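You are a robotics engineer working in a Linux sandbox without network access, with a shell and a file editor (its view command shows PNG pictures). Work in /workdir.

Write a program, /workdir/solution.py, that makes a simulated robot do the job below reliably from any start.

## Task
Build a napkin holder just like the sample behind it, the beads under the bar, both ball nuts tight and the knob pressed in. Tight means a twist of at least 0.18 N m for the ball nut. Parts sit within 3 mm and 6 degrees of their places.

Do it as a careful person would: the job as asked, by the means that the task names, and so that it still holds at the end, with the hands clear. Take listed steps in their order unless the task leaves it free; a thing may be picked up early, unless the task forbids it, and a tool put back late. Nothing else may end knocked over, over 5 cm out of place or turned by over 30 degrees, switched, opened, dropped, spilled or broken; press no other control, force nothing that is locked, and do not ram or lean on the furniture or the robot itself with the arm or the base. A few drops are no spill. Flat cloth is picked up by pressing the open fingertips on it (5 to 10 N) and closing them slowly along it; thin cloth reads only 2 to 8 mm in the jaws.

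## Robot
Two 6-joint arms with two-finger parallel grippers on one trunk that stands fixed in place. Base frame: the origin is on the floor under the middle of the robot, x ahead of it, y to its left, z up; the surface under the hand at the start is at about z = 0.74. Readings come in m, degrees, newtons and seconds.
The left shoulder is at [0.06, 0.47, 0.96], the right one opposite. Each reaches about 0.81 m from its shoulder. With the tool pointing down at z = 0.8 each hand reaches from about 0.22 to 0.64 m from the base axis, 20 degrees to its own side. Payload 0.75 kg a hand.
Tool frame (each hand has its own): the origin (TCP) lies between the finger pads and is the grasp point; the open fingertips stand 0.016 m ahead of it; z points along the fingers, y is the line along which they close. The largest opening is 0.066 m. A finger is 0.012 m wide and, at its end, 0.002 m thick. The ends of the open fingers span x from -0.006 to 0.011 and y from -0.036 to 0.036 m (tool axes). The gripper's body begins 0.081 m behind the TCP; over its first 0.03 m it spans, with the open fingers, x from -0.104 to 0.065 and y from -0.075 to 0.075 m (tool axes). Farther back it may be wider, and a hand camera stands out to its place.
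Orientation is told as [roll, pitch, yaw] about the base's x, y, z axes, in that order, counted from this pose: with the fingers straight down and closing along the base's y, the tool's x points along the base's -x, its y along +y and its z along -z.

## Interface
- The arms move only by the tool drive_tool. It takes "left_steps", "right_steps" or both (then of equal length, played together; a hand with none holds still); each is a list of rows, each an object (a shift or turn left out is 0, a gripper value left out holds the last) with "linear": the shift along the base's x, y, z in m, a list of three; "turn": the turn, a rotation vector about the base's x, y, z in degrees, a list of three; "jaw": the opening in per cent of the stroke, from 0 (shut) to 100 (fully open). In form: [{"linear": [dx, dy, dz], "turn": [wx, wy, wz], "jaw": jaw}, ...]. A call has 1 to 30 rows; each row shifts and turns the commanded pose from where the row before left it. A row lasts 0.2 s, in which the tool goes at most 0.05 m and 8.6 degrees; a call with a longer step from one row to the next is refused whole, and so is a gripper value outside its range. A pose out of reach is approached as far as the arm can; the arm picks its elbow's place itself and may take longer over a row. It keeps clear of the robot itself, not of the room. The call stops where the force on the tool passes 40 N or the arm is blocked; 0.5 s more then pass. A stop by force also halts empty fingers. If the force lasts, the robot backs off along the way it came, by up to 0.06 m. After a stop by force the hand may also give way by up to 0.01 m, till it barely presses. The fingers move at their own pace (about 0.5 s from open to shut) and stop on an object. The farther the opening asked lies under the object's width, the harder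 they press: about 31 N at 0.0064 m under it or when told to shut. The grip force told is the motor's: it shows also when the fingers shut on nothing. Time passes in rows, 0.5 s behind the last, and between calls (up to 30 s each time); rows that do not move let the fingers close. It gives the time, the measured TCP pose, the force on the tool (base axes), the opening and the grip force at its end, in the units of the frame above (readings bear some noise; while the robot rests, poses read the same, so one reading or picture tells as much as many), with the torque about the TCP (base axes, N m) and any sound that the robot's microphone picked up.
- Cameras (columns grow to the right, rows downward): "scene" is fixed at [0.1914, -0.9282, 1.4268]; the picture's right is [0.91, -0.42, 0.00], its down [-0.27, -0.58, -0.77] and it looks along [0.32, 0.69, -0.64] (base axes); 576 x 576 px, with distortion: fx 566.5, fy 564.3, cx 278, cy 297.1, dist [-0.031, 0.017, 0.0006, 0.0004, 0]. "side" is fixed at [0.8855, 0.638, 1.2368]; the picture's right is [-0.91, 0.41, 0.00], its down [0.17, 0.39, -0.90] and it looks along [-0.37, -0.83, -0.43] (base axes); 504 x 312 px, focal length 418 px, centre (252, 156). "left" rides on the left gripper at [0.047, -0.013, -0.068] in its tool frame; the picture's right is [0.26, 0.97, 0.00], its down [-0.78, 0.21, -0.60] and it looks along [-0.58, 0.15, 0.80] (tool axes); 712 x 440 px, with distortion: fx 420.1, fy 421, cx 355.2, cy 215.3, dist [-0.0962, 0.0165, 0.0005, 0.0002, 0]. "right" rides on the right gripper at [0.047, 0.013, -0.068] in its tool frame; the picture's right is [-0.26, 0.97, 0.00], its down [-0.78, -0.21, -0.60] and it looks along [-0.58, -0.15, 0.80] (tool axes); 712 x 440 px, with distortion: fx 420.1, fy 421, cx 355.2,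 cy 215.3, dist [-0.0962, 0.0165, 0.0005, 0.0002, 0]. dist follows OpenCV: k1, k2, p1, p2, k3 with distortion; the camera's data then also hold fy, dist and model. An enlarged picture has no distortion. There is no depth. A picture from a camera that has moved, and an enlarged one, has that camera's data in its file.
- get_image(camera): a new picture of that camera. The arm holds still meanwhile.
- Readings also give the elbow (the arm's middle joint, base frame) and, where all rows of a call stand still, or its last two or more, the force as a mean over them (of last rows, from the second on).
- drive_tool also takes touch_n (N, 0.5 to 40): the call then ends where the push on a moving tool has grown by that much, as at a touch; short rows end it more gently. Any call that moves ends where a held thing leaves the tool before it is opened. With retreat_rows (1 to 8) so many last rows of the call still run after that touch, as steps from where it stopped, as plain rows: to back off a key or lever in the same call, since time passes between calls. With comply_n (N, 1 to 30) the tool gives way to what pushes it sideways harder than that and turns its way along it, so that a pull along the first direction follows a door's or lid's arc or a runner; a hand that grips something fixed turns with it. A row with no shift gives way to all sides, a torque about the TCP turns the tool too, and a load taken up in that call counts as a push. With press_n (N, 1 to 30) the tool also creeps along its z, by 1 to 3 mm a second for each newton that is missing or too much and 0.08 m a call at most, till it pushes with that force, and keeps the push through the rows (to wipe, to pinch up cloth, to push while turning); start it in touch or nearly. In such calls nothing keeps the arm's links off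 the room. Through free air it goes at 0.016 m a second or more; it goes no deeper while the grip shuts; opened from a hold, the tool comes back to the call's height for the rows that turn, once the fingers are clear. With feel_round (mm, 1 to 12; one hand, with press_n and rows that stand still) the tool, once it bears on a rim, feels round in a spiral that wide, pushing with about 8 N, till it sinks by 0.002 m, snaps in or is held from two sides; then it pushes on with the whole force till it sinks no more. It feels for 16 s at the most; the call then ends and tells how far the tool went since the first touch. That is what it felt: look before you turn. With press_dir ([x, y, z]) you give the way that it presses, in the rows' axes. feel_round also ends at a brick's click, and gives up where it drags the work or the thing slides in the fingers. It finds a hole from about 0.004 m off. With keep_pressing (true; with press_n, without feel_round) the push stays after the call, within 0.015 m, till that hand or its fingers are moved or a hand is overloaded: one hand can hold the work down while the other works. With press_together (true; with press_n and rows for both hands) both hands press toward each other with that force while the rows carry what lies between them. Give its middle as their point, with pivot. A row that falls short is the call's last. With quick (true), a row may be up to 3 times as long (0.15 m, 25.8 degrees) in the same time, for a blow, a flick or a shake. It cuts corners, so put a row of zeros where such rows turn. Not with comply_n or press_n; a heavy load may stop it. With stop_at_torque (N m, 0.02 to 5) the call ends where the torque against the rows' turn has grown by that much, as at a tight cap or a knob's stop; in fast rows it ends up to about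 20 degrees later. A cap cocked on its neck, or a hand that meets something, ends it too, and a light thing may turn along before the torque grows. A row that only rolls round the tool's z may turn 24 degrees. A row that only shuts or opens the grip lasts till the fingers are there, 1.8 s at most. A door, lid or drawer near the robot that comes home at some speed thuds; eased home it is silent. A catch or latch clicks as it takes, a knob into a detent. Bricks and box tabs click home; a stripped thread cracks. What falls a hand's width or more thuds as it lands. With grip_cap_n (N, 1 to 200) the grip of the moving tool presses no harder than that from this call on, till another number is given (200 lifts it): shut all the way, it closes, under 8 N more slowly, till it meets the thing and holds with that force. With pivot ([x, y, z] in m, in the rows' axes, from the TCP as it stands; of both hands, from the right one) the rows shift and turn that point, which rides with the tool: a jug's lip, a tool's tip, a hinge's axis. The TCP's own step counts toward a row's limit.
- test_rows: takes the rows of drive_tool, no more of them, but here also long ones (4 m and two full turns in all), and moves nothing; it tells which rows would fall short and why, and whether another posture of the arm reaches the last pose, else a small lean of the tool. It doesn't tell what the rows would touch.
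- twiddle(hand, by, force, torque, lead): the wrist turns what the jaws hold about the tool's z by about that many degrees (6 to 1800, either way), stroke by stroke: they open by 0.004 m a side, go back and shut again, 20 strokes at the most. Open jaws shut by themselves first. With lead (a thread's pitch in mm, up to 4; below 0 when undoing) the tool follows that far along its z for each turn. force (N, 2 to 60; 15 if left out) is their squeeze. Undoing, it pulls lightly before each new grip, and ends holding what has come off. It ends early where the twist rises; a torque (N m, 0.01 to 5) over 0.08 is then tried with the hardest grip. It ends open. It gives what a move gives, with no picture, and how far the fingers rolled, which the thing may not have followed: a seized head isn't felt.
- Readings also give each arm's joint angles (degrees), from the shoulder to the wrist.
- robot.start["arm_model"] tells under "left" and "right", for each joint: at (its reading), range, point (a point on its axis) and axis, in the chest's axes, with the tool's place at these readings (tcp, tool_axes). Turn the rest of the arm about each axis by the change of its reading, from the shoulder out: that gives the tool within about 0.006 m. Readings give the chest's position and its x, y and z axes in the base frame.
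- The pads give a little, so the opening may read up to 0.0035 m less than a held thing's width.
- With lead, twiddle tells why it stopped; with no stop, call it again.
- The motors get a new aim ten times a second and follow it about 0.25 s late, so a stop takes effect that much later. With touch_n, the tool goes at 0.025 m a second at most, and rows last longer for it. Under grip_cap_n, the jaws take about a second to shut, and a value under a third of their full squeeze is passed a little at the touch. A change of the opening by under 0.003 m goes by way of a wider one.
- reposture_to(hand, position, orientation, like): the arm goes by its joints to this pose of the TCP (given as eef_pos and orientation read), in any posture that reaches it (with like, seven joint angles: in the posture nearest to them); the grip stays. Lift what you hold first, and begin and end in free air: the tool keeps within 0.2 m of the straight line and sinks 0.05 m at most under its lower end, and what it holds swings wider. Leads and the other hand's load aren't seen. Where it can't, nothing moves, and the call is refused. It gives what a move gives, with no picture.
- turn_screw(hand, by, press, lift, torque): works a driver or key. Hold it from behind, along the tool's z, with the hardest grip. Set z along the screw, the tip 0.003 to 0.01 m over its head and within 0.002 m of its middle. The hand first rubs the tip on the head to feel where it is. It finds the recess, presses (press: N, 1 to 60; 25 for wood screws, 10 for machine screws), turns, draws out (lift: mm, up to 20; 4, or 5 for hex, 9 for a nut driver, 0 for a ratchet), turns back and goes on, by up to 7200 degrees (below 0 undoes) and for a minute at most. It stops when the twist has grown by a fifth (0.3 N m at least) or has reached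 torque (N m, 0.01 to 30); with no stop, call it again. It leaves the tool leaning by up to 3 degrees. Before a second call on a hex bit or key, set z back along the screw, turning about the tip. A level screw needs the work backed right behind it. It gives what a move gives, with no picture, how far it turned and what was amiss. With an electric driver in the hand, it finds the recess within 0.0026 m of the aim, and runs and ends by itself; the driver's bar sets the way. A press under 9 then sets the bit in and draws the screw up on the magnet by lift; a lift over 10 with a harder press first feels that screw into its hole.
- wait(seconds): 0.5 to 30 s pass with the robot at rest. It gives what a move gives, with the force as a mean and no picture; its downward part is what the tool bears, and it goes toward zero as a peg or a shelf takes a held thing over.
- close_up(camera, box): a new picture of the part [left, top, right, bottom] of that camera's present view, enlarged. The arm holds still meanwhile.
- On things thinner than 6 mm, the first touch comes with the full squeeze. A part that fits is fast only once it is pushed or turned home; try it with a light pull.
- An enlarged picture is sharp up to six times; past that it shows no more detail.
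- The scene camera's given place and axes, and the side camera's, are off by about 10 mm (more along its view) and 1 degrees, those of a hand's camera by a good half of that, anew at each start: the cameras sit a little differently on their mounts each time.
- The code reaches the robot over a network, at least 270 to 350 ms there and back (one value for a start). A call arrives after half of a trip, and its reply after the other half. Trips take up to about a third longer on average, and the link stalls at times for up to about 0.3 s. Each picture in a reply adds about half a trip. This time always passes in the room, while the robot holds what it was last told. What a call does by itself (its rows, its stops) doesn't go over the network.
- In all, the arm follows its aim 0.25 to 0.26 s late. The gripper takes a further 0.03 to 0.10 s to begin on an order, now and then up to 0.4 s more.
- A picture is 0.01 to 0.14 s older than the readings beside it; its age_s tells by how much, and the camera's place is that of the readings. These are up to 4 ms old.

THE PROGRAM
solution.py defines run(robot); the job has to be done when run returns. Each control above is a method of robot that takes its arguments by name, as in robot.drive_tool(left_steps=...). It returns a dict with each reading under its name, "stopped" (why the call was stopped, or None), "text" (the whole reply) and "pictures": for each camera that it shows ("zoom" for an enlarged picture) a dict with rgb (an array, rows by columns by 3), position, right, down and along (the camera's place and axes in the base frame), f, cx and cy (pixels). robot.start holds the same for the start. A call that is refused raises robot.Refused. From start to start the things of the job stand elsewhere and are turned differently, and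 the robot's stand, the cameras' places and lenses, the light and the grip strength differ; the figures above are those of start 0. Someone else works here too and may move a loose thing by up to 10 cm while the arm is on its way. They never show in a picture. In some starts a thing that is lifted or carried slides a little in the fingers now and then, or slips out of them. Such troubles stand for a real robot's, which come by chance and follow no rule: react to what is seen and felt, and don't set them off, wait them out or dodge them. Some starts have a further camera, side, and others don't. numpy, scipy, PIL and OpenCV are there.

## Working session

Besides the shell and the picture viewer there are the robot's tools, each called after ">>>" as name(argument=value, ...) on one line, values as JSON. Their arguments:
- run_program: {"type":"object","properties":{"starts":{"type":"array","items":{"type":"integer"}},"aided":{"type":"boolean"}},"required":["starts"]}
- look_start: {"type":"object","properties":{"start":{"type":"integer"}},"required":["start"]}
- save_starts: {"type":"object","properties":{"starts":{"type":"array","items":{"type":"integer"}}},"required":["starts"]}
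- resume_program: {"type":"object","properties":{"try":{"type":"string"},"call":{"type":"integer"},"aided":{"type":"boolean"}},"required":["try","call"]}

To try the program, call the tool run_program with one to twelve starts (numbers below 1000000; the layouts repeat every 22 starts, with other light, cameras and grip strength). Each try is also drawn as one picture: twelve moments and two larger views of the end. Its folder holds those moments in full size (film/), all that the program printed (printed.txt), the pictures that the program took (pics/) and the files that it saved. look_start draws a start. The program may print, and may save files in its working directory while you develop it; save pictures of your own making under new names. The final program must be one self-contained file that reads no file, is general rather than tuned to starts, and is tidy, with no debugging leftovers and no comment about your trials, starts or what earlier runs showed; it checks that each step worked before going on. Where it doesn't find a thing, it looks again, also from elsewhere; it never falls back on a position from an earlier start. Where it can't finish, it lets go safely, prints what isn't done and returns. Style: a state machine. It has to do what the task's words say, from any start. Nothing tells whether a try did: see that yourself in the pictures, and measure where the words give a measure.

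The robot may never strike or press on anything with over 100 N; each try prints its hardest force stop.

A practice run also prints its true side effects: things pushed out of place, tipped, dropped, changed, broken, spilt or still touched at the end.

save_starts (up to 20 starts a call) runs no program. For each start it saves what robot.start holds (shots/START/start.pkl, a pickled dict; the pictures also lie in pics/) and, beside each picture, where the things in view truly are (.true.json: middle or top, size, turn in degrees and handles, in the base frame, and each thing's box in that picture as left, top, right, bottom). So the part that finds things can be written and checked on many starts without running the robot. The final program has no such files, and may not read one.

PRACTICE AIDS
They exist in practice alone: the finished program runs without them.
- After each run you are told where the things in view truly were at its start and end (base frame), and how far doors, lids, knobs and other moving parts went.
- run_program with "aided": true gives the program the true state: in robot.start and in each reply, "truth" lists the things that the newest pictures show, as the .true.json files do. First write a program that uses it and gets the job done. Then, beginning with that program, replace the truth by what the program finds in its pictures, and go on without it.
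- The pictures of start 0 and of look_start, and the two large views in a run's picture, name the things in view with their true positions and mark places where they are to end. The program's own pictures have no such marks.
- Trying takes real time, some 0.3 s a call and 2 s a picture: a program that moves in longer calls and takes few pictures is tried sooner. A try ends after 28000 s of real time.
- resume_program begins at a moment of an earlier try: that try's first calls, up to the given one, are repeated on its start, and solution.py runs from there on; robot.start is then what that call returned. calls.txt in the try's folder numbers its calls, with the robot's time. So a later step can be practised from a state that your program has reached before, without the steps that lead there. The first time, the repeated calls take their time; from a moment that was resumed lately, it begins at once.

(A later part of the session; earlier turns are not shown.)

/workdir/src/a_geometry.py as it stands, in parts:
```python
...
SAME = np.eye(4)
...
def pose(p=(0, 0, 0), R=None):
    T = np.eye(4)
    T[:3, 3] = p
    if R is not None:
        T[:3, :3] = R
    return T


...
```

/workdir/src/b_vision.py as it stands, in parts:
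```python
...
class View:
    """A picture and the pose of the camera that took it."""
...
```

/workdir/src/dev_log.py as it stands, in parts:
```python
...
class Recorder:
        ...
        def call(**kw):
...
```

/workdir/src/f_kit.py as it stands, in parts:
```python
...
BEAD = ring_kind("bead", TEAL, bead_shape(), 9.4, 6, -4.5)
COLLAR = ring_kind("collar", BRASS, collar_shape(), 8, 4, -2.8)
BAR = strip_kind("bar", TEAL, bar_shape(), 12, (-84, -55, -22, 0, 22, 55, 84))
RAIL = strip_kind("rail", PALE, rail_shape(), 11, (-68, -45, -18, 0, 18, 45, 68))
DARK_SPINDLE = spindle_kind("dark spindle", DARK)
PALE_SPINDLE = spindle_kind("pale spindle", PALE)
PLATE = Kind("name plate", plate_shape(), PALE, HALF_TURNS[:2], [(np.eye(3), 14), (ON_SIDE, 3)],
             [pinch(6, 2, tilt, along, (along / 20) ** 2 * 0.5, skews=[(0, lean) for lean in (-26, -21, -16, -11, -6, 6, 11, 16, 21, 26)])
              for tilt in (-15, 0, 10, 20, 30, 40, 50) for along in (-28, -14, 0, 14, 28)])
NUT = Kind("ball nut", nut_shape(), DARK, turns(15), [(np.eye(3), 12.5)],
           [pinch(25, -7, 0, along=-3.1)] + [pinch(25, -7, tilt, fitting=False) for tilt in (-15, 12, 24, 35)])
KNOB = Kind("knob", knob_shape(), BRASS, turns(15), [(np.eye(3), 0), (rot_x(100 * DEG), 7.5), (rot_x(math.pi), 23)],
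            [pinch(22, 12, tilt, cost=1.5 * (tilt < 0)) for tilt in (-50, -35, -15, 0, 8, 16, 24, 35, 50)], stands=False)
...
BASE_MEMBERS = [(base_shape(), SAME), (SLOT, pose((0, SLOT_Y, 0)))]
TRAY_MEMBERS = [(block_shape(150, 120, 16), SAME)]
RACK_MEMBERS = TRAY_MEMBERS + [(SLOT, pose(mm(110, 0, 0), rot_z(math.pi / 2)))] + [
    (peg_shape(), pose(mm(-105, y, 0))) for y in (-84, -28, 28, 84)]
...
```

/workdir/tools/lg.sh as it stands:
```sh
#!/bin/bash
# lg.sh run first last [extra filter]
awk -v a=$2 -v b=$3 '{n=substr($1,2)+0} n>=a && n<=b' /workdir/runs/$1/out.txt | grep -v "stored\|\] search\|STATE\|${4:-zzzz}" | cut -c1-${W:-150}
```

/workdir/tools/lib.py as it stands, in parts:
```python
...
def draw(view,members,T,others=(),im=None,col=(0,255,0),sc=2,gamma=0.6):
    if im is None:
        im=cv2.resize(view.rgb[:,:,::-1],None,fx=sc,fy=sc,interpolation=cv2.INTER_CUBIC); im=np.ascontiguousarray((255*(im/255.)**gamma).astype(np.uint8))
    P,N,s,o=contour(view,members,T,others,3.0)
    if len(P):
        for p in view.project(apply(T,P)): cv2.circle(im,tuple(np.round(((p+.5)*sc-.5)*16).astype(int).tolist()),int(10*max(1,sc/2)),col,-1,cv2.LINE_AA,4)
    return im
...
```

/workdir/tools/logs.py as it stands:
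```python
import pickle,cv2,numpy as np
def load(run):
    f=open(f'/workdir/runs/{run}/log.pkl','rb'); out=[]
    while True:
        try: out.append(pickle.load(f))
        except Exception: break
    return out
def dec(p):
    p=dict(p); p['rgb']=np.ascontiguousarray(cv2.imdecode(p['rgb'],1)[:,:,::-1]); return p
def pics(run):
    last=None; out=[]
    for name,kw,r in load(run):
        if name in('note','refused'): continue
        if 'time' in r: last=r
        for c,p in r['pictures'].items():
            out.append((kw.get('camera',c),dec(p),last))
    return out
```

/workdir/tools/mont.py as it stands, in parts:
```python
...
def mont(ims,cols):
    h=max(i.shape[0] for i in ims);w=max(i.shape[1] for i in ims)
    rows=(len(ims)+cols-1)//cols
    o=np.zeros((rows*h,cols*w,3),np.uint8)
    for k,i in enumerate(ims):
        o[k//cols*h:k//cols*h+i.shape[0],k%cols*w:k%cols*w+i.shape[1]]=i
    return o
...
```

```bash
cd /workdir; W=190 tools/lg.sh 026_start3 20 110 | head -120
```

```text
[20] look left base 0.94/526/1 rack 0.62/188/2 tray 0.97/109/0
[20] go left [0.26 0.57 1.05] room 167 1 1
[21] go right [ 0.63 -0.25  0.99] room 192 1 1
[23] look right
[23] sample 0.87/1657 [ 0.03 -0.63  0.45  0.02  0.12  0.03] [1.47 3.3  2.83 1.73 1.7  3.02 2.63 1.82]
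[23] PATTERN [0 1 1 0 0 1 1 0] [-0.91  0.91  0.44 -0.65 -0.68  0.63  0.24 -0.56]
[23] go right [ 0.26 -0.57  1.05] room 197 1 1
[38] confirm base 0.90/378 [-0.75  0.24 -2.16  0.06 -0.01  0.02]
[38] confirm rack 0.88/329 [ 0.33  0.44  0.76 -0.12  0.28  0.01]
[38] confirm tray 0.98/247 [-0.21  1.01 -1.14 -0.05  0.12 -0.  ]
[38] PULLS [1, 1, 1, 1] [-50.36 -18.63   0.     0.     0.    -7.84]
[38] go right [ 0.57 -0.13  0.81] room 29 1 1
[40] look right rack 0.75/114/1
[42] look right rack 0.76/153/1
[44] look right
[44] TROUBLE the base is not where it was
[44] go right [ 0.26 -0.57  1.05] room 119 1 1
[59] confirm base 0.90/381 [-0.79 -0.44 -2.68  0.06  0.03  0.  ]
[59] confirm rack 0.84/661 [-0.4  -0.06 -1.33  0.1   0.14 -0.  ]
[59] confirm tray 1.00/243 [-0.16  0.31 -0.89 -0.03  0.1  -0.03]
[59] PULLS [1, 1, 1, 1] [-47.49 -21.37   0.     0.     0.    -9.13]
[59] go right [ 0.57 -0.13  0.81] room 22 1 1
[61] look right rack 0.77/105/1
[63] look right rack 0.76/143/4
[65] look right
[65] TROUBLE the base is not where it was
[65] go right [ 0.26 -0.57  1.05] room 129 1 1
[80] confirm base 0.90/380 [-0.64 -0.55 -2.25  0.04  0.    0.  ]
[80] confirm rack 0.84/659 [-0.07  0.26 -0.94  0.07  0.13  0.01]
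[80] confirm tray 1.00/244 [-0.18 -0.12 -0.86 -0.04  0.11 -0.03]
[80] PULLS [1, 1, 1, 1] [-47.5  -21.38   0.     0.     0.    -9.12]
[80] go right [ 0.57 -0.13  0.81] room 22 1 1
[82] look right rack 0.76/102/0
[84] look right rack 0.76/141/1
[86] look right rack 0.88/96/1
[86] TROUBLE the base is not where it was
[86] go right [ 0.26 -0.57  1.05] room 119 1 1
[101] confirm base 0.90/382 [-0.52 -0.53 -1.96  0.03 -0.02 -0.01]
[101] confirm rack 0.85/657 [-0.08  0.1  -0.92  0.1   0.14 -0.02]
[101] confirm tray 1.00/244 [-0.19 -0.28 -0.74 -0.03  0.05 -0.04]
[101] PULLS [1, 1, 1, 1] [-47.5  -21.38   0.     0.     0.    -9.12]
[101] go right [ 0.57 -0.13  0.81] room 22 1 1
[103] look right rack 0.79/92/0
[105] look right rack 0.75/145/1
[107] look right rack 0.81/126/0
[107] TROUBLE the base is not where it was
[107] go right [ 0.26 -0.57  1.05] room 118 1 1
```

```bash
cd /workdir/tools; cat t_z.py; python3 t_z.py 026_start3 400 0.7 3 40 42 44
```

```text
# t_z.py run half_px scale cols call...: crops about the noted part, raw beside overlay
from lib import *
run=sys.argv[1]; half=int(sys.argv[2]); sc=int(sys.argv[3]); cols=int(sys.argv[4]); calls=list(map(int,sys.argv[5:])); L=load(run); n=0; ims=[]; cur=None; items=[]
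KIND={k.name:k for k in (BEAD,COLLAR,BAR,RAIL,DARK_SPINDLE,PALE_SPINDLE,PLATE,NUT,KNOB)}
MEM={'base':BASE_MEMBERS,'rack':RACK_MEMBERS,'tray':TRAY_MEMBERS}
for name,kw,r in L:
    if name not in('note','refused','start'):
        n+=1; cur=None
        if n in calls and r.get('pictures'): cur=dict(v=View(dec(list(r['pictures'].values())[0])),n=n,fix=[],part=None); items.append(cur)
    elif name=='note' and cur:
        if kw=='view': cur['v'].T=r[1]; cur['fix']=r[4]; cur['tool']=r[2]
        if kw=='part': cur['part']=r
for c in items:
    v=c['v']; raw=draw(v,[(KIND['bead'].shape,SAME)],pose((0,0,9)),sc=sc); im=raw.copy()
    for nm,T in c['fix']:
        if nm in MEM: draw(v,MEM[nm],T,im=im,sc=sc,col=(0,200,0))
    p=apply(c['tool'],TIP)
    if c['part']: draw(v,[(KIND[c['part'][0]].shape,SAME)],c['part'][1],im=im,sc=sc,col=(0,0,255)); p=c['part'][1][:3,3]
    u=np.clip(v.project(p)[0],half,(v.width-half,v.height-half)).astype(int)*sc; h=half*sc
    for i in (raw,im)[:1+(not os.environ.get('RAW'))]:
        ims.append(i[u[1]-h:u[1]+h,u[0]-h:u[0]+h].copy()); cv2.putText(ims[-1],str(c['n']),(3,14),0,.5,(0,255,255),1)
cv2.imwrite('/workdir/view/out.png',mont(ims,cols))Traceback (most recent call last):
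  File "/workdir/tools/t_z.py", line 3, in <module>
    run=sys.argv[1]; half=int(sys.argv[2]); sc=int(sys.argv[3]); cols=int(sys.argv[4]); calls=list(map(int,sys.argv[5:])); L=load(run); n=0; ims=[]; cur=None; items=[]
                                               ~~~^^^^^^^^^^^^^
ValueError: invalid literal for int() with base 10: '0.7'
```

View /workdir/view/out.png

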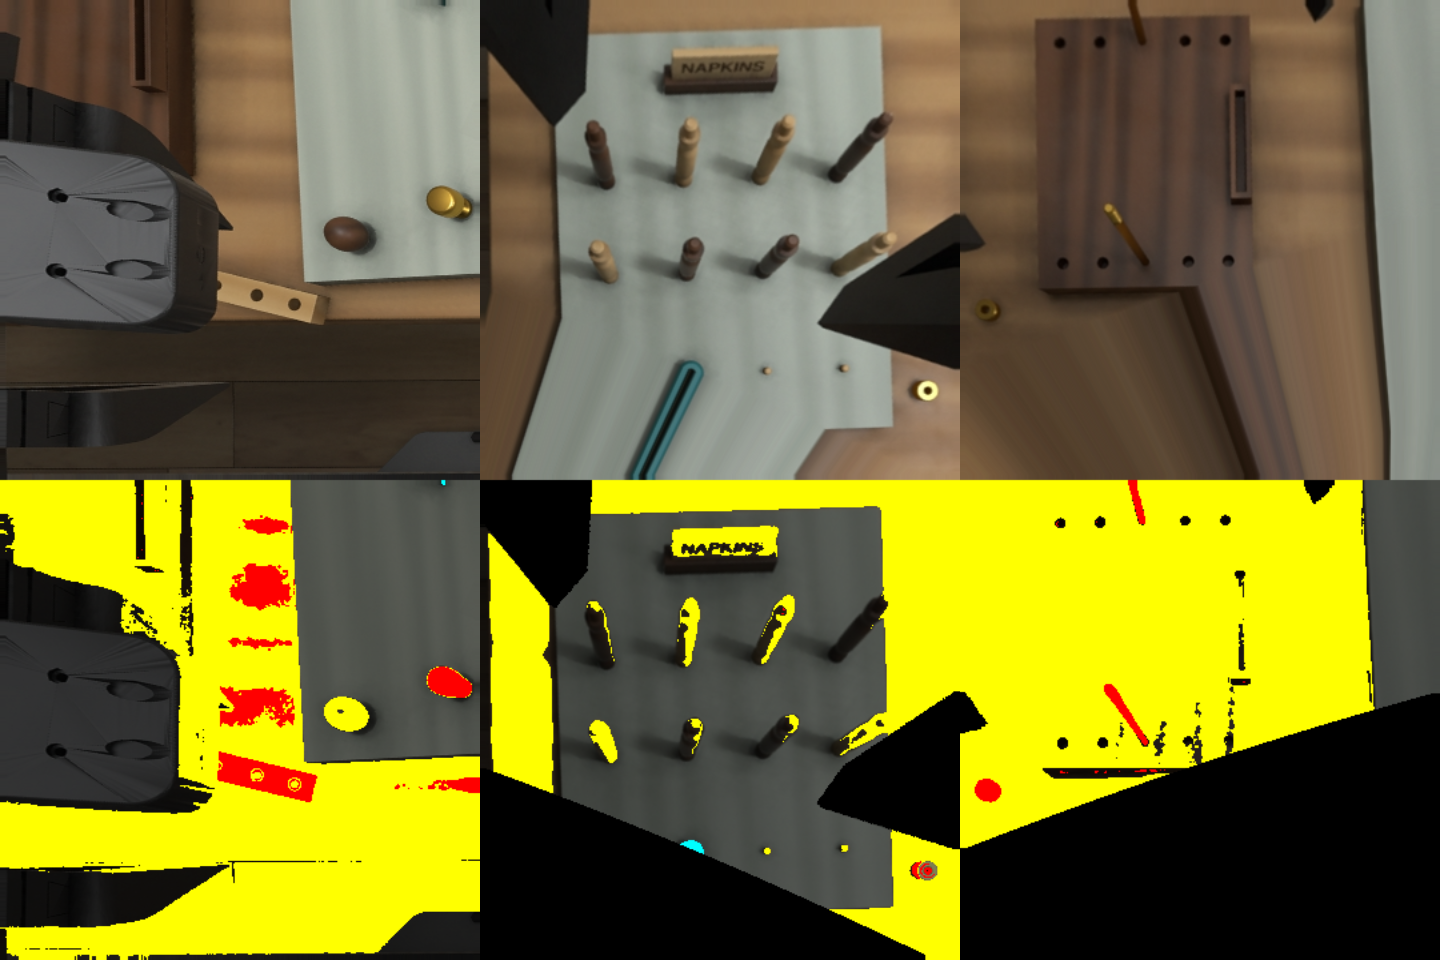

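```bash
cd /workdir/tools; cat > t_f.py <<'EOF'
# t_f.py run cols call...: whole hand pictures with overlays
from lib import *
run=sys.argv[1]; cols=int(sys.argv[2]); calls=list(map(int,sys.argv[3:])); L=load(run); n=0; ims=[]; cur=None; items=[]
KIND={k.name:k for k in (BEAD,COLLAR,BAR,RAIL,DARK_SPINDLE,PALE_SPINDLE,PLATE,NUT,KNOB)}
MEM={'base':BASE_MEMBERS,'rack':RACK_MEMBERS,'tray':TRAY_MEMBERS}
for name,kw,r in L:
    if name not in('note','refused','start'):
        n+=1; cur=None
        if n>max(calls): break
        if n in calls and r.get('pictures'): cur=dict(v=View(dec(list(r['pictures'].values())[0])),n=n,fix=[],part=None); items.append(cur)
    elif name=='note' and cur:
        if kw=='view': cur['v'].T=r[1]; cur['fix']=r[4]; cur['tool']=r[2]
        if kw=='part': cur['part']=r
for c in items:
    v=c['v']; im=draw(v,[(KIND['bead'].shape,SAME)],pose((0,0,9)),sc=1)
    if not os.environ.get('RAW'):
        for nm,T in c['fix']:
            if nm in MEM: draw(v,MEM[nm],T,im=im,sc=1,col=(0,200,0))
        if c['part']: draw(v,[(KIND[c['part'][0]].shape,SAME)],c['part'][1],im=im,sc=1,col=(0,0,255))
    k=float(os.environ.get('K',0.7))
    im=cv2.resize(im,(int(712*k),int(440*k)),interpolation=cv2.INTER_AREA); cv2.putText(im,str(c['n']),(3,14),0,.5,(0,255,255),1); ims.append(im)
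cv2.imwrite('/workdir/view/out.png',mont(ims,cols))
EOF
python3 t_f.py 026_start3 3 40 42 44 && python3 t_calls.py 026_start3 39 44 | cut -c1-220
```

```text
39 r 20 cmd [ 316.8  438.7 -141.7] [-16.2 -30.3 117.4] got [ 316.3  437.1 -150.9] q [32.6 41.7 61.3  2.2 51.7  6. ] F [-3.4 -2.4  0.3] w26.1 t91.2 
41 r 3 cmd [-3.3 -0.3 63.8] [ 0.7 -0.6  0.6] got [-2.8  0.  47.5] q [32.6 39.7 55.4  2.4 60.2  5.9] F [ 0.7 -0.1 -1.9] w26.1 t93.3 
43 r 3 cmd [ 3.6 -4.2 37.9] [-0.5  0.4  0.3] got [ 1.   1.7 46.5] q [32.6 39.6 46.9  2.5 68.3  5.4] F [-4.7 -2.1 -1.5] w26.1 t95.4 
```

View /workdir/view/out.png

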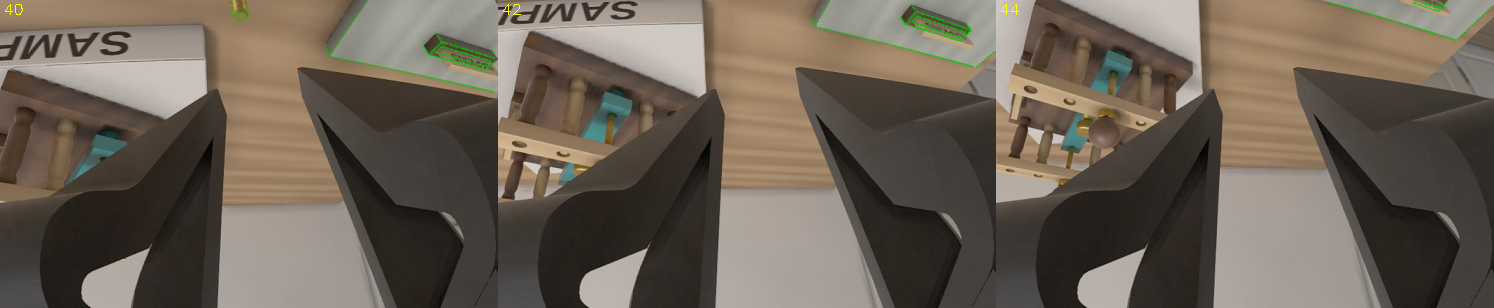

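```bash
cd /workdir; for s in 0 4 5 10 14 15; do echo == $s; grep "TROUBLE\|PULLS\|LOOSEN\|NO ROUTE" runs/026_start$s/out.txt | cut -c1-120; tail -1 runs/026_start$s/out.txt | cut -c1-100;  grep "STATE" runs/026_start$s/out.txt | tail -1; done
```

```text
== 0
[63] PULLS [0, 0, 0, 0, 0, 0] [-80.44  17.64   0.     0.     0.    -4.85]
[79] PULLS [0, 0, 0, 0, 0] [-65.82  23.89   0.     0.     0.    -7.74]
[164] TROUBLE the bar cannot be put there as it is held
[280] TROUBLE the left hand ran into something
[649] TROUBLE a rail is not where it was
[702] TROUBLE the fingers did not close on the rail
[718] TROUBLE a rail is not where it was
[994] TROUBLE the ball nut does not come tight
[1173] go right [ 0.26 -0.57  1.05] room 99 1 1
[1173] STATE leave t=2335 cpu=174
== 4
[155] TROUBLE the right hand ran into something
[461] TROUBLE a collar is not where it was
[480] TROUBLE a collar is not where it was
[497] TROUBLE a collar is not where it was
[769] go right [ 0.26 -0.57  1.05] room 25 3 1
[769] STATE leave t=1512 cpu=63
== 5
[37] PULLS [0, 0, 0, 0] [-36.2  -11.66   0.     0.     0.    14.53]
[49] LOOSEN rail [ 0.48 -0.53  0.75] [ 0. -0.  1.] None
[63] LOOSEN collar [0.54 0.04 0.75] [0. 1. 0.] None
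[65] TROUBLE a collar is not where it was
[82] LOOSEN collar [0.54 0.04 0.75] [0. 1. 0.] None
[94] LOOSEN collar [0.54 0.04 0.75] [ 0.  1. -0.] None
[97] TROUBLE a collar is not where it was
[130] LOOSEN collar [0.54 0.04 0.75] [-0.  1. -0.] None
[519] TROUBLE the base is not where it was
[547] TROUBLE the base is not where it was
[731] TROUBLE the rail does not go over the spindles
[773] TROUBLE the rail does not go over the spindles
[932] NO ROUTE collar
[932] LOOSEN collar [0.54 0.04 0.75] [ 0.  1. -0.] None
[951] NO ROUTE collar
[951] LOOSEN collar [0.54 0.04 0.75] [ 0.  1. -0.] None
[968] NO ROUTE collar
[968] LOOSEN collar [0.54 0.04 0.75] [0. 1. 0.] None
[985] TROUBLE a collar is not where it was
[1001] NO ROUTE collar
[1001] LOOSEN collar [0.54 0.04 0.75] [0. 1. 0.] None
[1015] NO ROUTE collar
[1015] LOOSEN collar [0.54 0.04 0.75] [-0.  1.  0.] None
[1028] TROUBLE a collar is not where it was
[1042] NO ROUTE collar
[1042] LOOSEN collar [0.54 0.04 0.75] [ 0.  1. -0.] None
[1053] NO ROUTE collar
[1053] go left [0.26 0.57 1.05] room 171 1 1
[1053] STATE leave t=2047 cpu=78
== 10
[65] LOOSEN collar [0.45 0.17 0.74] [ 0. -0.  1.] None
[67] LOOSEN knob [0.45 0.16 0.76] [-0.  0. -1.] None
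[69] TROUBLE a knob is not where it was
[110] TROUBLE a bead is not where it was
[493] TROUBLE the rail does not go over the spindles
[619] NO ROUTE collar
[619] LOOSEN collar [0.26 0.12 0.74] [-0.  0.  1.] None
[958] go right [ 0.26 -0.57  1.05] room 23 1 1
[958] STATE leave t=1900 cpu=63
== 14
[37] PULLS [0, 0] [-11.41 -21.16   0.     0.     0.     5.53]
[48] LOOSEN collar [0.57 0.05 0.75] [0. 1. 0.] None
[48] LOOSEN collar [0.57 0.05 0.75] [0. 1. 0.] None
[477] TROUBLE the base is not where it was
[553] NO ROUTE collar
[553] LOOSEN collar [0.57 0.05 0.75] [0. 1. 0.] None
[567] TROUBLE a collar is not where it was
[582] NO ROUTE collar
[582] LOOSEN collar [0.57 0.05 0.75] [0. 1. 0.] None
[597] NO ROUTE collar
[597] LOOSEN collar [0.57 0.05 0.75] [ 0.  1. -0.] None
[609] NO ROUTE collar
[609] LOOSEN collar [0.57 0.05 0.75] [0. 1. 0.] None
[623] TROUBLE a collar is not where it was
[638] NO ROUTE collar
[638] LOOSEN collar [0.57 0.05 0.75] [-0.  1. -0.] None
[654] NO ROUTE collar
[654] LOOSEN collar [0.57 0.05 0.75] [-0.  1.  0.] None
[667] NO ROUTE collar
[667] go left [0.26 0.57 1.05] room 159 1 1
[667] STATE leave t=1317 cpu=63
== 15
[44] PULLS [0, 0, 0] [-22.57 -33.83   0.     0.     0.     5.78]
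[54] LOOSEN collar [0.31 0.25 0.75] [0. 1. 0.] None
[410] TROUBLE the base is not where it was
[420] TROUBLE the base is not where it was
[430] TROUBLE the base is not where it was
[470] TROUBLE the base is not where it was
[495] TROUBLE the base is not where it was
[654] TROUBLE the pale spindle does not go in
[1127] TROUBLE the ball nut does not come tight
[1192] TROUBLE the ball nut is not in its place
[1369] TROUBLE the ball nut does not come tight
[1424] TROUBLE the right hand cannot get there
[1445] TROUBLE the right hand cannot get there
[1465] TROUBLE the right hand cannot get there
[1485] TROUBLE the right hand cannot get there
[1506] TROUBLE the right hand cannot get there
[1526] TROUBLE the right hand cannot get there
[1546] TROUBLE the right hand cannot get there
[1567] TROUBLE the right hand cannot get there
[1567] go right [ 0.26 -0.57  1.05] room 105 1 1
[1567] STATE leave t=2846 cpu=100
```

```bash
cd /workdir; cat src/j_planner.py
```

```text
# ---------------------------------------------------------------- choosing grasps and routes


def finger_points():
    """Points on the fingers, y counted from the pads: with each its side, and whether it is taken with the fingers open."""
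    rows, knots = [], (-62, -34, -28, 16)
    for z in (16, 11, 4, -6, -18, -30, -45, -62):
        back, front, inner, outer = (np.interp(z, knots, values) for values in (
            (-24, -19, -17.5, -1.9), (26, 24, 17, 8.1), (5, 4.5, 4.2, 0), (36, 33, 21, 1.6)))
        rows += [(x * MM, side * y * MM, z * MM, side, opened) for x in np.linspace(back, front, 3 + (z < -10)) for side in (-1, 1)
                 for y, opened in ((inner, 0), ((inner + outer) / 2, 0.5), (outer, 1))]
    return np.array(rows)


FINGERS = finger_points()
BODY = np.array([(x, y, z) for xs, half, z in (((-35, -17, 0, 17, 35), 75, -81), ((-104, -86, -68, -50), 38, -92),
                                               ((30, 48, 67), 38, -66), ((85,), 38, -105))
                 for x in xs for y in np.linspace(-half, half, half // 9 + 1)]) * MM
RODS = np.array([(-ROD_X, 0, 0), (ROD_X, 0, 0)])
HOLES = np.array([(x, y, 0) for x in (-ROD_X, ROD_X) for y in HOLES_Y])
BASE_AREA = np.array(list(itertools.product(np.linspace(-98, 98, 29), np.linspace(-78, 78, 23), [0]))) * MM
UPRIGHT = np.array([pose(R=R) for R in turns(15)])
POKES = sum((pinch(0, 1.5, tilt) for tilt in (-30, 0, 10, 20, 30, 40, 50)), [])
SHOVES = 10         # how often a part is moved in the hope that it can then be taken
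AWKWARD = 9.0       # a take that costs more is better avoided
DETOUR = 4.0        # what it is worth to do without setting a part down on its way


def spread_out(poses, points):
    """The points as each of a stack of poses places them."""
    return points @ poses[:, :3, :3].transpose(0, 2, 1) + poses[:, None, :3, 3]


def marks_of(seat):
    """Points on the seat's fixture that a hand's camera had better see."""
    return apply(seat.fixture.T, BASE_AREA[::17]) if seat else None


def hand_points(poses, widths, gaps):
    sideways = FINGERS[:, 3] * (np.reshape(widths, (-1, 1)) / 2 + np.reshape(gaps, (-1, 1)) * FINGERS[:, 4])
    return spread_out(poses, FINGERS[:, :3]) + sideways[..., None] * poses[:, None, :3, 1], spread_out(poses, BODY)


def crowding(relief, poses, widths, gaps, tight=False):
    """How little room the hand has at each pose; infinite where it has none, unless it may be a tight fit."""
    fingers, body = hand_points(poses, widths, gaps)
    cost = np.zeros(len(poses))
    for room, weight in zip(relief.rooms(fingers, 0, 1, 2, 3, 7), (20, 8, 3, 1.5, 0.5)):
        cost += np.where(room < -0.0006, weight, 0)
        cost += np.where(room < (-0.0018 if tight else -0.0006), math.inf if weight == 20 else 0, 0)
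    for room, weight in zip(relief.rooms(body, 6 if tight else 9, 19), (math.inf, 1)):
        cost += np.where(room < 0.003, weight, 0)
    return cost


def options(arm, poses, grasps, relief, lift, like=None, marks=None, tight=False):
    """For each grasp that the arm can make on a part at one of these poses, and lift from there: its cost and the tool's pose.

    Poses turned like a given one are preferred, and those from which the camera sees the marks."""
    grasps = list(grasps)
    if not grasps:
        return {}
    tools = poses[None] @ np.array([grasp.T for grasp in grasps])[:, None]
    cost = np.where(tools[..., 2, 2] < -0.3, 1 + tools[..., 2, 2], np.inf)
    for height in (0, lift + 0.018):
        live = np.isfinite(cost)
        cost[live] += arm.strain(shifted(tools[live], UP * height), 4 * DEG * tight)
    if like is not None:
        cost += 3 - (tools[..., :3, :3] * like[:3, :3]).sum((-1, -2))
    live = np.isfinite(cost)
    if marks is not None:
        cost[live] += 8 * np.maximum(0.2 - arm.outlook(shifted(tools[live], UP * lift), marks), 0)
    widths, gaps = np.array([(grasp.width, grasp.gap) for grasp in grasps])[np.nonzero(live)[0]].T
    cost[live] += crowding(relief, tools[live], widths, gaps, tight)
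    return {grasp: (cost[i, j], tools[i, j]) for i, (grasp, j) in enumerate(zip(grasps, cost.argmin(1))) if np.isfinite(cost[i, j])}


class Move:
    """A part to be taken with a grasp, and where it is to go: one of some poses, in a seat or free, for good or for now."""

    def __init__(self, cost, arm, part, grasp, taking):
        self.cost, self.arm, self.part, self.grasp, self.taking = cost, arm, part, grasp, taking
        self.effort = cost
        self.spot = self.seat = self.shift = None
        self.final = False

    def to(self, cost, spot, seat=None, final=False):
        move = copy.copy(self)
        move.cost, move.spot, move.seat, move.final = self.cost + cost, spot, seat, final
        return move


def cheapest(moves):
    return min((move for move in moves if move), key=lambda move: move.cost, default=None)


class Planner:
    """Chooses which arm takes which part in which way, and where the base has to stand for that."""

    def __init__(self, world, arms):
        self.world, self.arms = world, arms

    def distances(self, points):
        return np.stack([np.linalg.norm((points - arm.shoulder)[..., :2], axis=-1) for arm in self.arms])

    def urgency(self, seat):
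        """Sorts seats: filled ones first, then those far from the rack for spindles, and for the rest those hardest to reach."""
        place = seat.T[:3, 3]
        return not seat.part, -(norm(place - self.world.rack.T[:3, 3]) if seat.kind in SPINDLES else self.distances(place).min())

    def takes(self, arm, part, relief, grasps=None, like=None):
        """The best way for the arm to get each plain grasp on the part."""
        if part.arm:
            grasp = Grasp(inv(part.local), part.grasp.width, 0.0, part.grasp.fitting)
            return {grasp: Move(0.0, arm, part, grasp, None)} if part.arm is arm else {}
        found = {}
        for grasp, (cost, T) in options(arm, part.T @ part.kind.alike, grasps or part.kind.grasps, relief, 0.022, like).items():
            plain = grasp.plain
            cost += plain.cost + grasp.cost * (grasp is not plain) + 2 * part.failed.count((arm, plain))
            found[plain] = cheapest([found.get(plain), Move(cost, arm, part, grasp, T)])
        return found

    def all_takes(self, parts):
        """For each arm, the best way to get each plain grasp on any of the parts; and the relief with them all."""
        ground = Relief(self.world.things(*parts))
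        lying = [part for part in parts if not part.arm]
        found = {arm: {} for arm in self.arms}
        for part in parts:
            relief = Relief([other for other in lying if other is not part], ground)
            for arm in self.arms:
                for plain, move in self.takes(arm, part, relief).items():
                    found[arm][plain] = cheapest([found[arm].get(plain), move])
        return found, Relief(lying, ground) if len(parts) > 1 else ground

    def releases(self, kind, spot, seat, topple):
        """The poses in which a part may be let go at a spot: as it is to lie, or aslant, so that it falls over into that."""
        if seat or not topple or kind is PLATE or kind is NUT:
            return spot @ kind.alike
        poses = [spot @ pose(R=rot(axis * angle * DEG)) for axis in np.eye(3)[:1 + kind.round] for angle in (-38, 38)]
        floor = apply(spot, kind.bulk)[:, 2].min()
        return np.vstack([shifted(T, UP * (floor - apply(T, kind.bulk)[:, 2].min())) @ kind.alike for T in poses])

    def puts(self, takes, spot, seat, relief, topple=False):
        """The best of these takes that lets the part go at the spot."""
        if not takes:
            return None
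        first = next(iter(takes.values()))
        lift = seat.entries[0] + 0.005 if seat else 0.022
        found = options(first.arm, self.releases(first.part.kind, spot, seat, topple), takes, relief, lift)
        return cheapest(takes[plain].to(cost + 2 * topple, T @ inv(plain.T), seat) for plain, (cost, T) in found.items())

    def spots(self, kind, arms, near, relief, allowed=None):
        """Free places within these arms' reach where a part can be left, the handiest first, as (pose, seat)."""
        world = self.world
        which = [self.arms.index(arm) for arm in arms]

        def score(points):
            distance = self.distances(points)[which]
            return (np.maximum(distance.max(0) - 0.44, 0) + np.maximum(0.36 - distance.min(0), 0)
                    + 0.1 * np.linalg.norm((points - near)[..., :2], axis=-1))
        if not kind.stands:
            sockets = [seat for seat in world.stores + world.seats if seat.kind in SPINDLES and kind in SPINDLES and not seat.part]
            return [(seat.T, seat) for seat in sorted(sockets, key=lambda seat: score(seat.T[:3, 3]))[:6]]
        points = np.array(list(itertools.product(np.arange(WORK[0][0], 0.7, 0.015), np.arange(WORK[0][1], WORK[1][1], 0.015), [0])))
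        points = points[world.beyond(points) < -0.005]
        points[:, 2] = relief.top(points)
        points = points[(points[:, 2] < BASE_Z + MM) & (relief.top(points, 19) < points[:, 2] + MM)]
        sole = np.array(list(itertools.product(*(np.linspace(a - 0.007, b + 0.007, int((b - a) / 0.009) + 3)
                                                 for a, b in zip(kind.low[:2], kind.high[:2])), [0])))
        found, chosen = [], []
        for point in points[np.argsort(score(points))[:900]]:
            if all(norm(point - other) > 0.028 for other in chosen):
                poses = np.array([pose(point, R) @ kind.rests[0] for R in turns(180 if kind.round else 20, 180)])
                soles = spread_out(poses, sole)
                free = ((np.abs(relief.top(soles, 7) - point[2]) < MM) & (np.abs(relief.top(soles) - point[2]) < MM)).all(1)
                free &= (world.beyond(soles) < 0.01).all(1) & (allowed(soles).all(1) if allowed else True)
                found += [(T, None) for T in poses[free]]
                chosen += [point] * int(free.any())
                if len(chosen) == 10 or len(found) > 40:
                    break
        return found

    def route(self, seat):
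        """The next move on the best way to fill a seat: straight into it, or to a place where the part is taken anew."""
        kind = seat.kind
        parts = [part for part in self.world.parts if part.kind is kind and not part.done and part.local is not None]
        takes, relief = self.all_takes([part for part in parts if part.arm] or
                                       [part for part in parts if norm((part.T - seat.T)[:2, 3]) < 0.012] or parts)
        lift, best, seating = seat.entries[0] + 0.005, None, {}
        fitting = [grasp for grasp in kind.grasps if grasp.fitting and grasp.plain is grasp]
        for arm in self.arms:
            held = [grasp for grasp in takes[arm] if grasp.fitting and grasp not in fitting]
            seating[arm] = options(arm, seat.T @ kind.alike, fitting + held, relief, lift, marks=marks_of(seat))
            best = cheapest([best] + [takes[arm][grasp].to(cost, seat.T, seat, True) for grasp, (cost, _) in seating[arm].items()
                                      if grasp in takes[arm]])
        for first, second in itertools.product(self.arms, repeat=2):
            onward = {grasp: cost + grasp.cost for grasp, (cost, _) in seating[second].items() if grasp in fitting}
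            if not takes[first] or not onward:
                continue
            least = DETOUR + cheapest(takes[first].values()).cost + min(onward.values())
            if best and best.cost < least + 1:
                continue
            for spot, socket in self.spots(kind, (first, second), seat.T[:3, 3], relief):
                again = options(second, spot @ kind.alike, onward, relief, 0.022) if socket is not seat else {}
                if again:
                    rest = DETOUR + min(cost + onward[grasp] for grasp, (cost, _) in again.items())
                    move = self.puts(takes[first], spot, socket, relief)
                    if not move or move.cost > cheapest(takes[first].values()).cost + 5:
                        move = cheapest([move, self.puts(takes[first], spot, socket, relief, True)])
                    best = cheapest([best, move and move.to(rest, move.spot, socket)])
        return best

    def stow(self, part, allowed=None):
        """The best move that leaves a part at a free and handy place."""
        takes, relief = self.all_takes([part])
        return cheapest(self.puts(takes[arm], spot, socket, relief, topple) for arm in self.arms if takes[arm]
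                        for spot, socket in self.spots(part.kind, [arm], part.T[:3, 3], relief, allowed)[:12]
                        for topple in (False, True))

    # bringing awkward parts within reach

    def prospect(self, kind, T, relief):
        """What it would cost to take a part that lies at T."""
        ghost = Part(kind)
        ghost.move(T)
        return min([move.cost for arm in self.arms for move in self.takes(arm, ghost, relief).values()] + [2 * AWKWARD])

    def surroundings(self, part):
        """The relief that will surround a part when its turn comes."""
        world = self.world
        turn = next(i for i, seat in enumerate(world.seats) if seat.kind is part.kind)
        earlier = [seat for seat in world.seats[:turn] if not seat.part]
        relief = Relief(world.things(part, *(other for other in world.parts if not other.done
                                             and any(other.kind is seat.kind for seat in earlier))))
        for seat in earlier:
            relief.add(seat.kind.shape, seat.T)
        return relief

    def stranded(self):
        """The loose parts that could hardly be taken when their turn comes."""
        return [part for part in self.world.things(*self.world.fixtures) if not part.seat and part.shoves < 4
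                and self.prospect(part.kind, part.T, self.surroundings(part)) > AWKWARD]

    def drag(self, part):
        """The best way to draw a part to where it can be taken. A ring on its edge is drawn so that it falls flat."""
        world, kind, T = self.world, part.kind, part.T
        relief, later = Relief(world.things(part)), self.surroundings(part)
        rolls = kind.round and abs(T[2, 2]) < 0.7
        topples, body = rolls and kind.length < 0.02, apply(T, 0.88 * kind.bulk)
        top = T[:3, 3] + UP * (kind.bulk * (np.abs(T[2, :3]) > 0.5) @ T[2, :3]).max()
        touches = np.vstack([pose(top) @ UPRIGHT @ grasp.T for grasp in POKES])
        best = None
        for direction in (heading(a * DEG) for a in range(0, 360, 20)):
            if rolls and abs(direction @ T[:3, 2]) < 0.85:
                continue
            tools, effort = shifted(touches, direction * 0.002 * topples), 0.0
            for step in range(4 if topples else 13):
                shift = direction * 0.009 * step
                way = shifted(tools, shift)
                strain = [arm.strain(way) + arm.strain(shifted(way, UP * 0.035)) for arm in self.arms]
                effort = np.maximum(effort, strain + crowding(relief, way, 0.0, 0.0) + 1 + way[:, 2, 2])
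                if (np.isinf(effort.min()) or step and relief.rooms(body + shift, 0)[0] < -0.0015
                        or world.beyond(top + shift) > max(world.beyond(top), 0) + 0.03):
                    break
                if step in ((3,) if topples else (2, 4, 6, 9, 12)):
                    end = relief.lay(kind, pose(top + shift / 2) if topples else shifted(T, shift))
                    hemmed = sum(later.rooms(apply(end, kind.bulk), margin)[0] < -0.002 for margin in (3, 7, 15, 23))
                    far = max(self.distances(end[:3, 3]).min() - 0.55, 0)
                    which, touch = np.unravel_index(effort.argmin(), effort.shape)
                    move = Move(0.5 * effort.min(), self.arms[which], part, None, tools[touch])
                    move.shift = shift
                    best = cheapest([best, move.to(self.prospect(kind, end, later) + hemmed + 20 * far + 15 * norm(shift), end)])
        return best

    # bringing the base within reach

    def unhandiness(self, poses):
        """How badly the arms could work on the base at each of these poses."""
        world = self.world
        rods, holes = self.distances(spread_out(poses, RODS)), self.distances(spread_out(poses, HOLES))
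        shared = np.minimum(holes.max(0).min(1), self.distances(np.array([seat.T[:3, 3] for seat in world.stores[:8]])).max(0).min())
        nut_side = self.distances(world.tray.T[:3, 3]).argmin()
        return (150 * np.maximum(rods.min(0) - 0.558, 0).sum(1) + 12 * np.maximum(rods[nut_side] - 0.558, 0).sum(1)
                + 50 * np.maximum(holes.min(0) - 0.635, 0).sum(1) + 50 * np.maximum(shared - 0.635, 0))

    def pulls(self):
        """The pulls on its rods that best bring the base within reach, each as the rod's index and the base's pose after it."""
        world = self.world
        best = self.unhandiness(world.base.T[None])[0] - 2.0, []
        if best[0] < 0:
            return []
        fixed = Relief(world.fixtures[1:])
        loose = Relief([part for part in world.things(*world.fixtures) if not part.seat and part.T[2, 3] < TABLE_Z + 0.0215])
        rim = BASE_AREA[(np.abs(BASE_AREA[:, :2]) > mm(97, 77)).any(1)][::2]
        steps = np.array([0.015 * heading(a * DEG) for a in range(0, 360, 20)])
        poses, spent, histories = world.base.T[None], np.zeros(1), [[]]
        for _ in range(16):
            parent, rod, step = (index.ravel() for index in np.indices((len(poses), 2, len(steps))))
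            lever_arm = np.einsum("nij,nj->ni", poses[parent, :3, :3], RODS[rod])
            grip = poses[parent, :3, 3] + lever_arm + steps[step]
            turn = np.cross(lever_arm, steps[step])[:, 2] / (0.11 ** 2 + ROD_X ** 2)
            new = poses[parent]
            new[:, :3, :3] = Rotation.from_rotvec(np.outer(turn, UP)).as_matrix() @ new[:, :3, :3]
            new[:, :3, 3] = grip - np.einsum("nij,nj->ni", new[:, :3, :3], RODS[rod])
            outline, far = spread_out(new, rim), self.distances(grip).min(0)
            cost = spent[parent] + 0.06 + 5 * np.maximum(far - 0.66, 0) + 0.15 * (loose.top(outline, 7) > TABLE_Z).any(1)
            cost += [0.5 * bool(histories[p] and histories[p][-1][0] != r) for p, r in zip(parent, rod)]
            for margin, weight in ((3, 5.0), (7, 0.5), (15, 0.1)):
                cost += weight * (fixed.top(outline, margin) > TABLE_Z).any(1)
            cost += np.where((far > 0.73) | (world.beyond(outline).max(1) > 0.025), np.inf, 0)
            total = cost + self.unhandiness(new)
            order = np.argsort(total)[:np.isfinite(total).sum()]
            if not len(order):
                break
            cells = np.round(np.c_[new[order, :2, 3] / 0.008, np.arctan2(new[order, 1, 0], new[order, 0, 0]) / (4 * DEG)])
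            order = order[np.sort(np.unique(cells, axis=0, return_index=True)[1])][:150]
            poses, spent, histories = new[order], cost[order], [histories[parent[i]] + [(rod[i], new[i])] for i in order]
            best = min(best, (total[order[0]], histories[0]), key=lambda item: item[0])
        return best[1]
```

```bash
cd /workdir; W=170 tools/lg.sh 026_start5 62 145 "look \|confirm" ; echo; W=170 tools/lg.sh 026_start5 930 990 "look \|confirm"
```

```text
[63] refind rail 0.23 0.27/238 [ 1.2  -6.12  0.09  0.38  0.12 -0.57]
[63]   other 0.99 0.97 1.00/256 [-12.48  14.53  -0.64  -0.76  -0.04  -0.42]
[63] LOOSEN collar [0.54 0.04 0.75] [0. 1. 0.] None
[63] DRAG right 2.0/9.4 [  4.69 -26.59   0.  ]
[63] go right [0.52 0.01 0.82] room 31 1 4
[65] refind collar 0.95 1.00/23 [-2.22 -1.22 -0.22  0.22  0.04 -0.59]
[65] TROUBLE a collar is not where it was
[65] go right [ 0.26 -0.57  1.05] room 33 4 1
[80] go left [0.44 0.05 0.96] room 112 1 1
[82] LOOSEN collar [0.54 0.04 0.75] [0. 1. 0.] None
[82] DRAG right 1.5/8.5 [ -4.69 -26.59   0.  ]
[82] go left [0.26 0.57 1.05] room 113 1 1
[83] go right [0.53 0.01 0.82] room 20 1 1
[85] refind collar 0.92 0.93/35 [-0.42 -0.61 -0.12 -0.32 -0.01  2.88]
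[89]   settle 3 [-0.09 -0.97 -0.02] [-0.12  0.16 -0.14]
[91] down [-1.39  0.81 -0.26  0.05 -0.14  0.32] [-2.3 -1.6  1.7]
[92] dragged [ -5.92 -23.38 -15.07   0.42  -0.22   0.12] [ -4.69 -26.59   0.  ] [ 4.7  6.  -0.1]
[94] refind collar 0.18 0.24/109 [ 1.43  5.09  0.6   1.84 -1.56  0.02]
[94]   other 0.89 0.85 0.86/110 [ 4.99 12.13  2.86 90.01  5.03  5.02]
[94] LOOSEN collar [0.54 0.04 0.75] [ 0.  1. -0.] None
[94] DRAG right 2.0/9.4 [  4.69 -26.59   0.  ]
[94] go right [0.52 0.01 0.82] room 30 5 4
[97] refind collar 0.79 0.97/16 [-0.65 -0.12 -0.07 -0.01 -0.   -0.06]
[97]   other 0.36 0.32 0.57/35 [  3.57   3.     1.4   -0.07  -0.14 119.96]
[97] TROUBLE a collar is not where it was
[97] go right [ 0.26 -0.57  1.05] room 16 2 1
[111] go left [0.49 0.14 0.96] room 112 1 1
[113] go left [0.45 0.23 0.97] room 111 1 1
[115] go left [0.26 0.57 1.05] room 132 1 1
[116] go right [ 0.41 -0.08  0.96] room 92 1 1
[118] go right [ 0.44 -0.34  0.96] room 91 1 1
[120] go right [ 0.26 -0.57  1.05] room 178 1 1
[121] go left [0.45 0.13 0.97] room 143 1 1
[123] go left [0.57 0.18 0.93] room 94 1 1
[125] go left [0.26 0.57 1.05] room 104 1 1
[126] go right [ 0.41 -0.09  0.96] room 93 1 1
[128] go right [ 0.54 -0.15  0.95] room 81 1 1
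[130] LOOSEN collar [0.54 0.04 0.75] [-0.  1. -0.] None
[130] DRAG right 1.5/8.6 [ -4.69 -26.59   0.  ]
[130] go right [0.53 0.01 0.82] room 29 1 3
[132] refind collar 0.88 0.90/75 [ 0.75  0.92 -0.11 -0.17 -0.06  4.2 ]
[137]   settle 4 [-0.02  0.04 -1.61] [-0.09  0.27 -0.01]
[138] down [-0.79 -0.65 -0.05  0.02 -0.3   0.08] [-2.1 -2.6  2.6]
[139] dragged [ -5.41 -27.21 -14.83   0.22  -0.1    0.16] [ -4.69 -26.59   0.  ] [ 6.1  5.4 -1. ]
[141] refind collar 0.18 0.26/116 [1.4  4.56 0.65 1.88 0.12 0.06]
[141]   other 0.92 0.85 0.87/112 [ 3.26 14.76  2.54 90.05  4.5   4.5 ]
[141] MOVE bead left 1.1/2.0 True [0.37 0.18 0.76] [ 0.43 -0.05  0.77]
[141] go right [ 0.26 -0.57  1.05] room 36 3 1
[142] go left [0.35 0.17 0.81] room 17 1 1
[144] refind bead 0.85 0.85/109 [-1.83  0.39  0.05 -0.48  0.45 -0.01]
[145]   settle 0 [ 0.25 -0.57  0.31] [-0.17  0.22  0.15]

[932] inspect collar 0.80 0.82/108 [ 0.96  0.35  0.1  -0.21 -0.03 -0.01]
[932] CHECK collar 0.1
[932] NO ROUTE collar
[932] LOOSEN collar [0.54 0.04 0.75] [ 0.  1. -0.] None
[932] DRAG left 0.4/7.5 [ -4.69 -26.59   0.  ]
[932] go right [ 0.26 -0.57  1.05] room 31 2 1
[933] go left [0.53 0.06 0.81] room 34 1 1
[935] refind collar 0.81 0.81/52 [ 0.14 -1.08 -0.05  0.3   0.   -0.86]
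[943]   settle 7 [0.81 0.41 2.02] [ 0.18  0.19 -0.  ]
[946] down [ 1.04  0.68  0.61 -0.4  -0.33 -0.18] [-5.1  3.8  5.5]
[947] dragged [ -5.43 -26.69  -9.74  -0.48   0.01   0.27] [ -4.69 -26.59   0.  ] [-4.5  5.2  2.9]
[948] go left [0.45 0.09 0.94] room 17 4 1
[951] refind collar 0.03 0.08/64 [-1.36  0.89 -0.06 -0.39 -0.   -0.  ]
[951]   other 0.55 0.62 0.62/35 [ 2.25 14.24  3.84 89.76  7.73  7.73]
[951] NO ROUTE collar
[951] LOOSEN collar [0.54 0.04 0.75] [ 0.  1. -0.] None
[951] DRAG left 0.4/7.5 [ -4.69 -26.59   0.  ]
[951] go left [0.53 0.06 0.81] room 15 1 1
[953] refind collar 0.85 0.86/49 [-0.26  0.53 -0.18  0.63  0.05 -0.95]
[962]   settle 7 [ 0.17  1.57 -1.29] [-0.19 -0.15 -0.05]
[963] down [-0.88  0.91 -0.33  0.18  0.33 -0.09] [-3.8  2.7  0.8]
[964] dragged [  0.57 -27.45  -9.68  -0.96  -0.47   0.53] [ -4.69 -26.59   0.  ] [-4.5  6.7  5.6]
[965] go left [0.46 0.09 0.94] room 38 5 1
[968] refind collar 0.02 0.07/72 [-0.1  -2.65  0.05  0.11 -0.03 -0.  ]
[968]   other 0.51 0.68 0.68/39 [-2.81 13.36  3.93 89.76  7.73  7.73]
[968] NO ROUTE collar
[968] LOOSEN collar [0.54 0.04 0.75] [0. 1. 0.] None
[968] DRAG left 0.4/7.5 [ -4.69 -26.59   0.  ]
[968] go left [0.53 0.06 0.81] room 38 1 2
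[970] refind collar 0.80 0.80/55 [ 0.51  0.03 -0.17  0.71  0.06 -1.68]
[970]   other 0.53 0.42 0.44/42 [ -6.24   1.4    0.24  -0.    -0.03 144.77]
[979]   settle 7 [-1.55  2.73 -3.51] [ 0.25  0.13 -0.  ]
[980] down [ 1.08 -0.29 -0.35 -0.31 -0.01 -0.26] [-2.4  1.5  2.7]
[981] dragged [ -0.5  -28.28 -10.66  -0.51   0.28   0.62] [ -4.69 -26.59   0.  ] [-6.4  6.4  3.5]
[982] go left [0.46 0.09 0.94] room 34 5 1
[985] refind collar 0.03 0.08/67 [ 1.23  0.68  0.02 -0.42 -0.08 -0.  ]
[985]   other 0.36 0.43 0.52/33 [-7.91 14.69  3.98 89.75  7.56  7.57]
[985] TROUBLE a collar is not where it was
[985] go left [0.26 0.57 1.05] room 173 1 1
```

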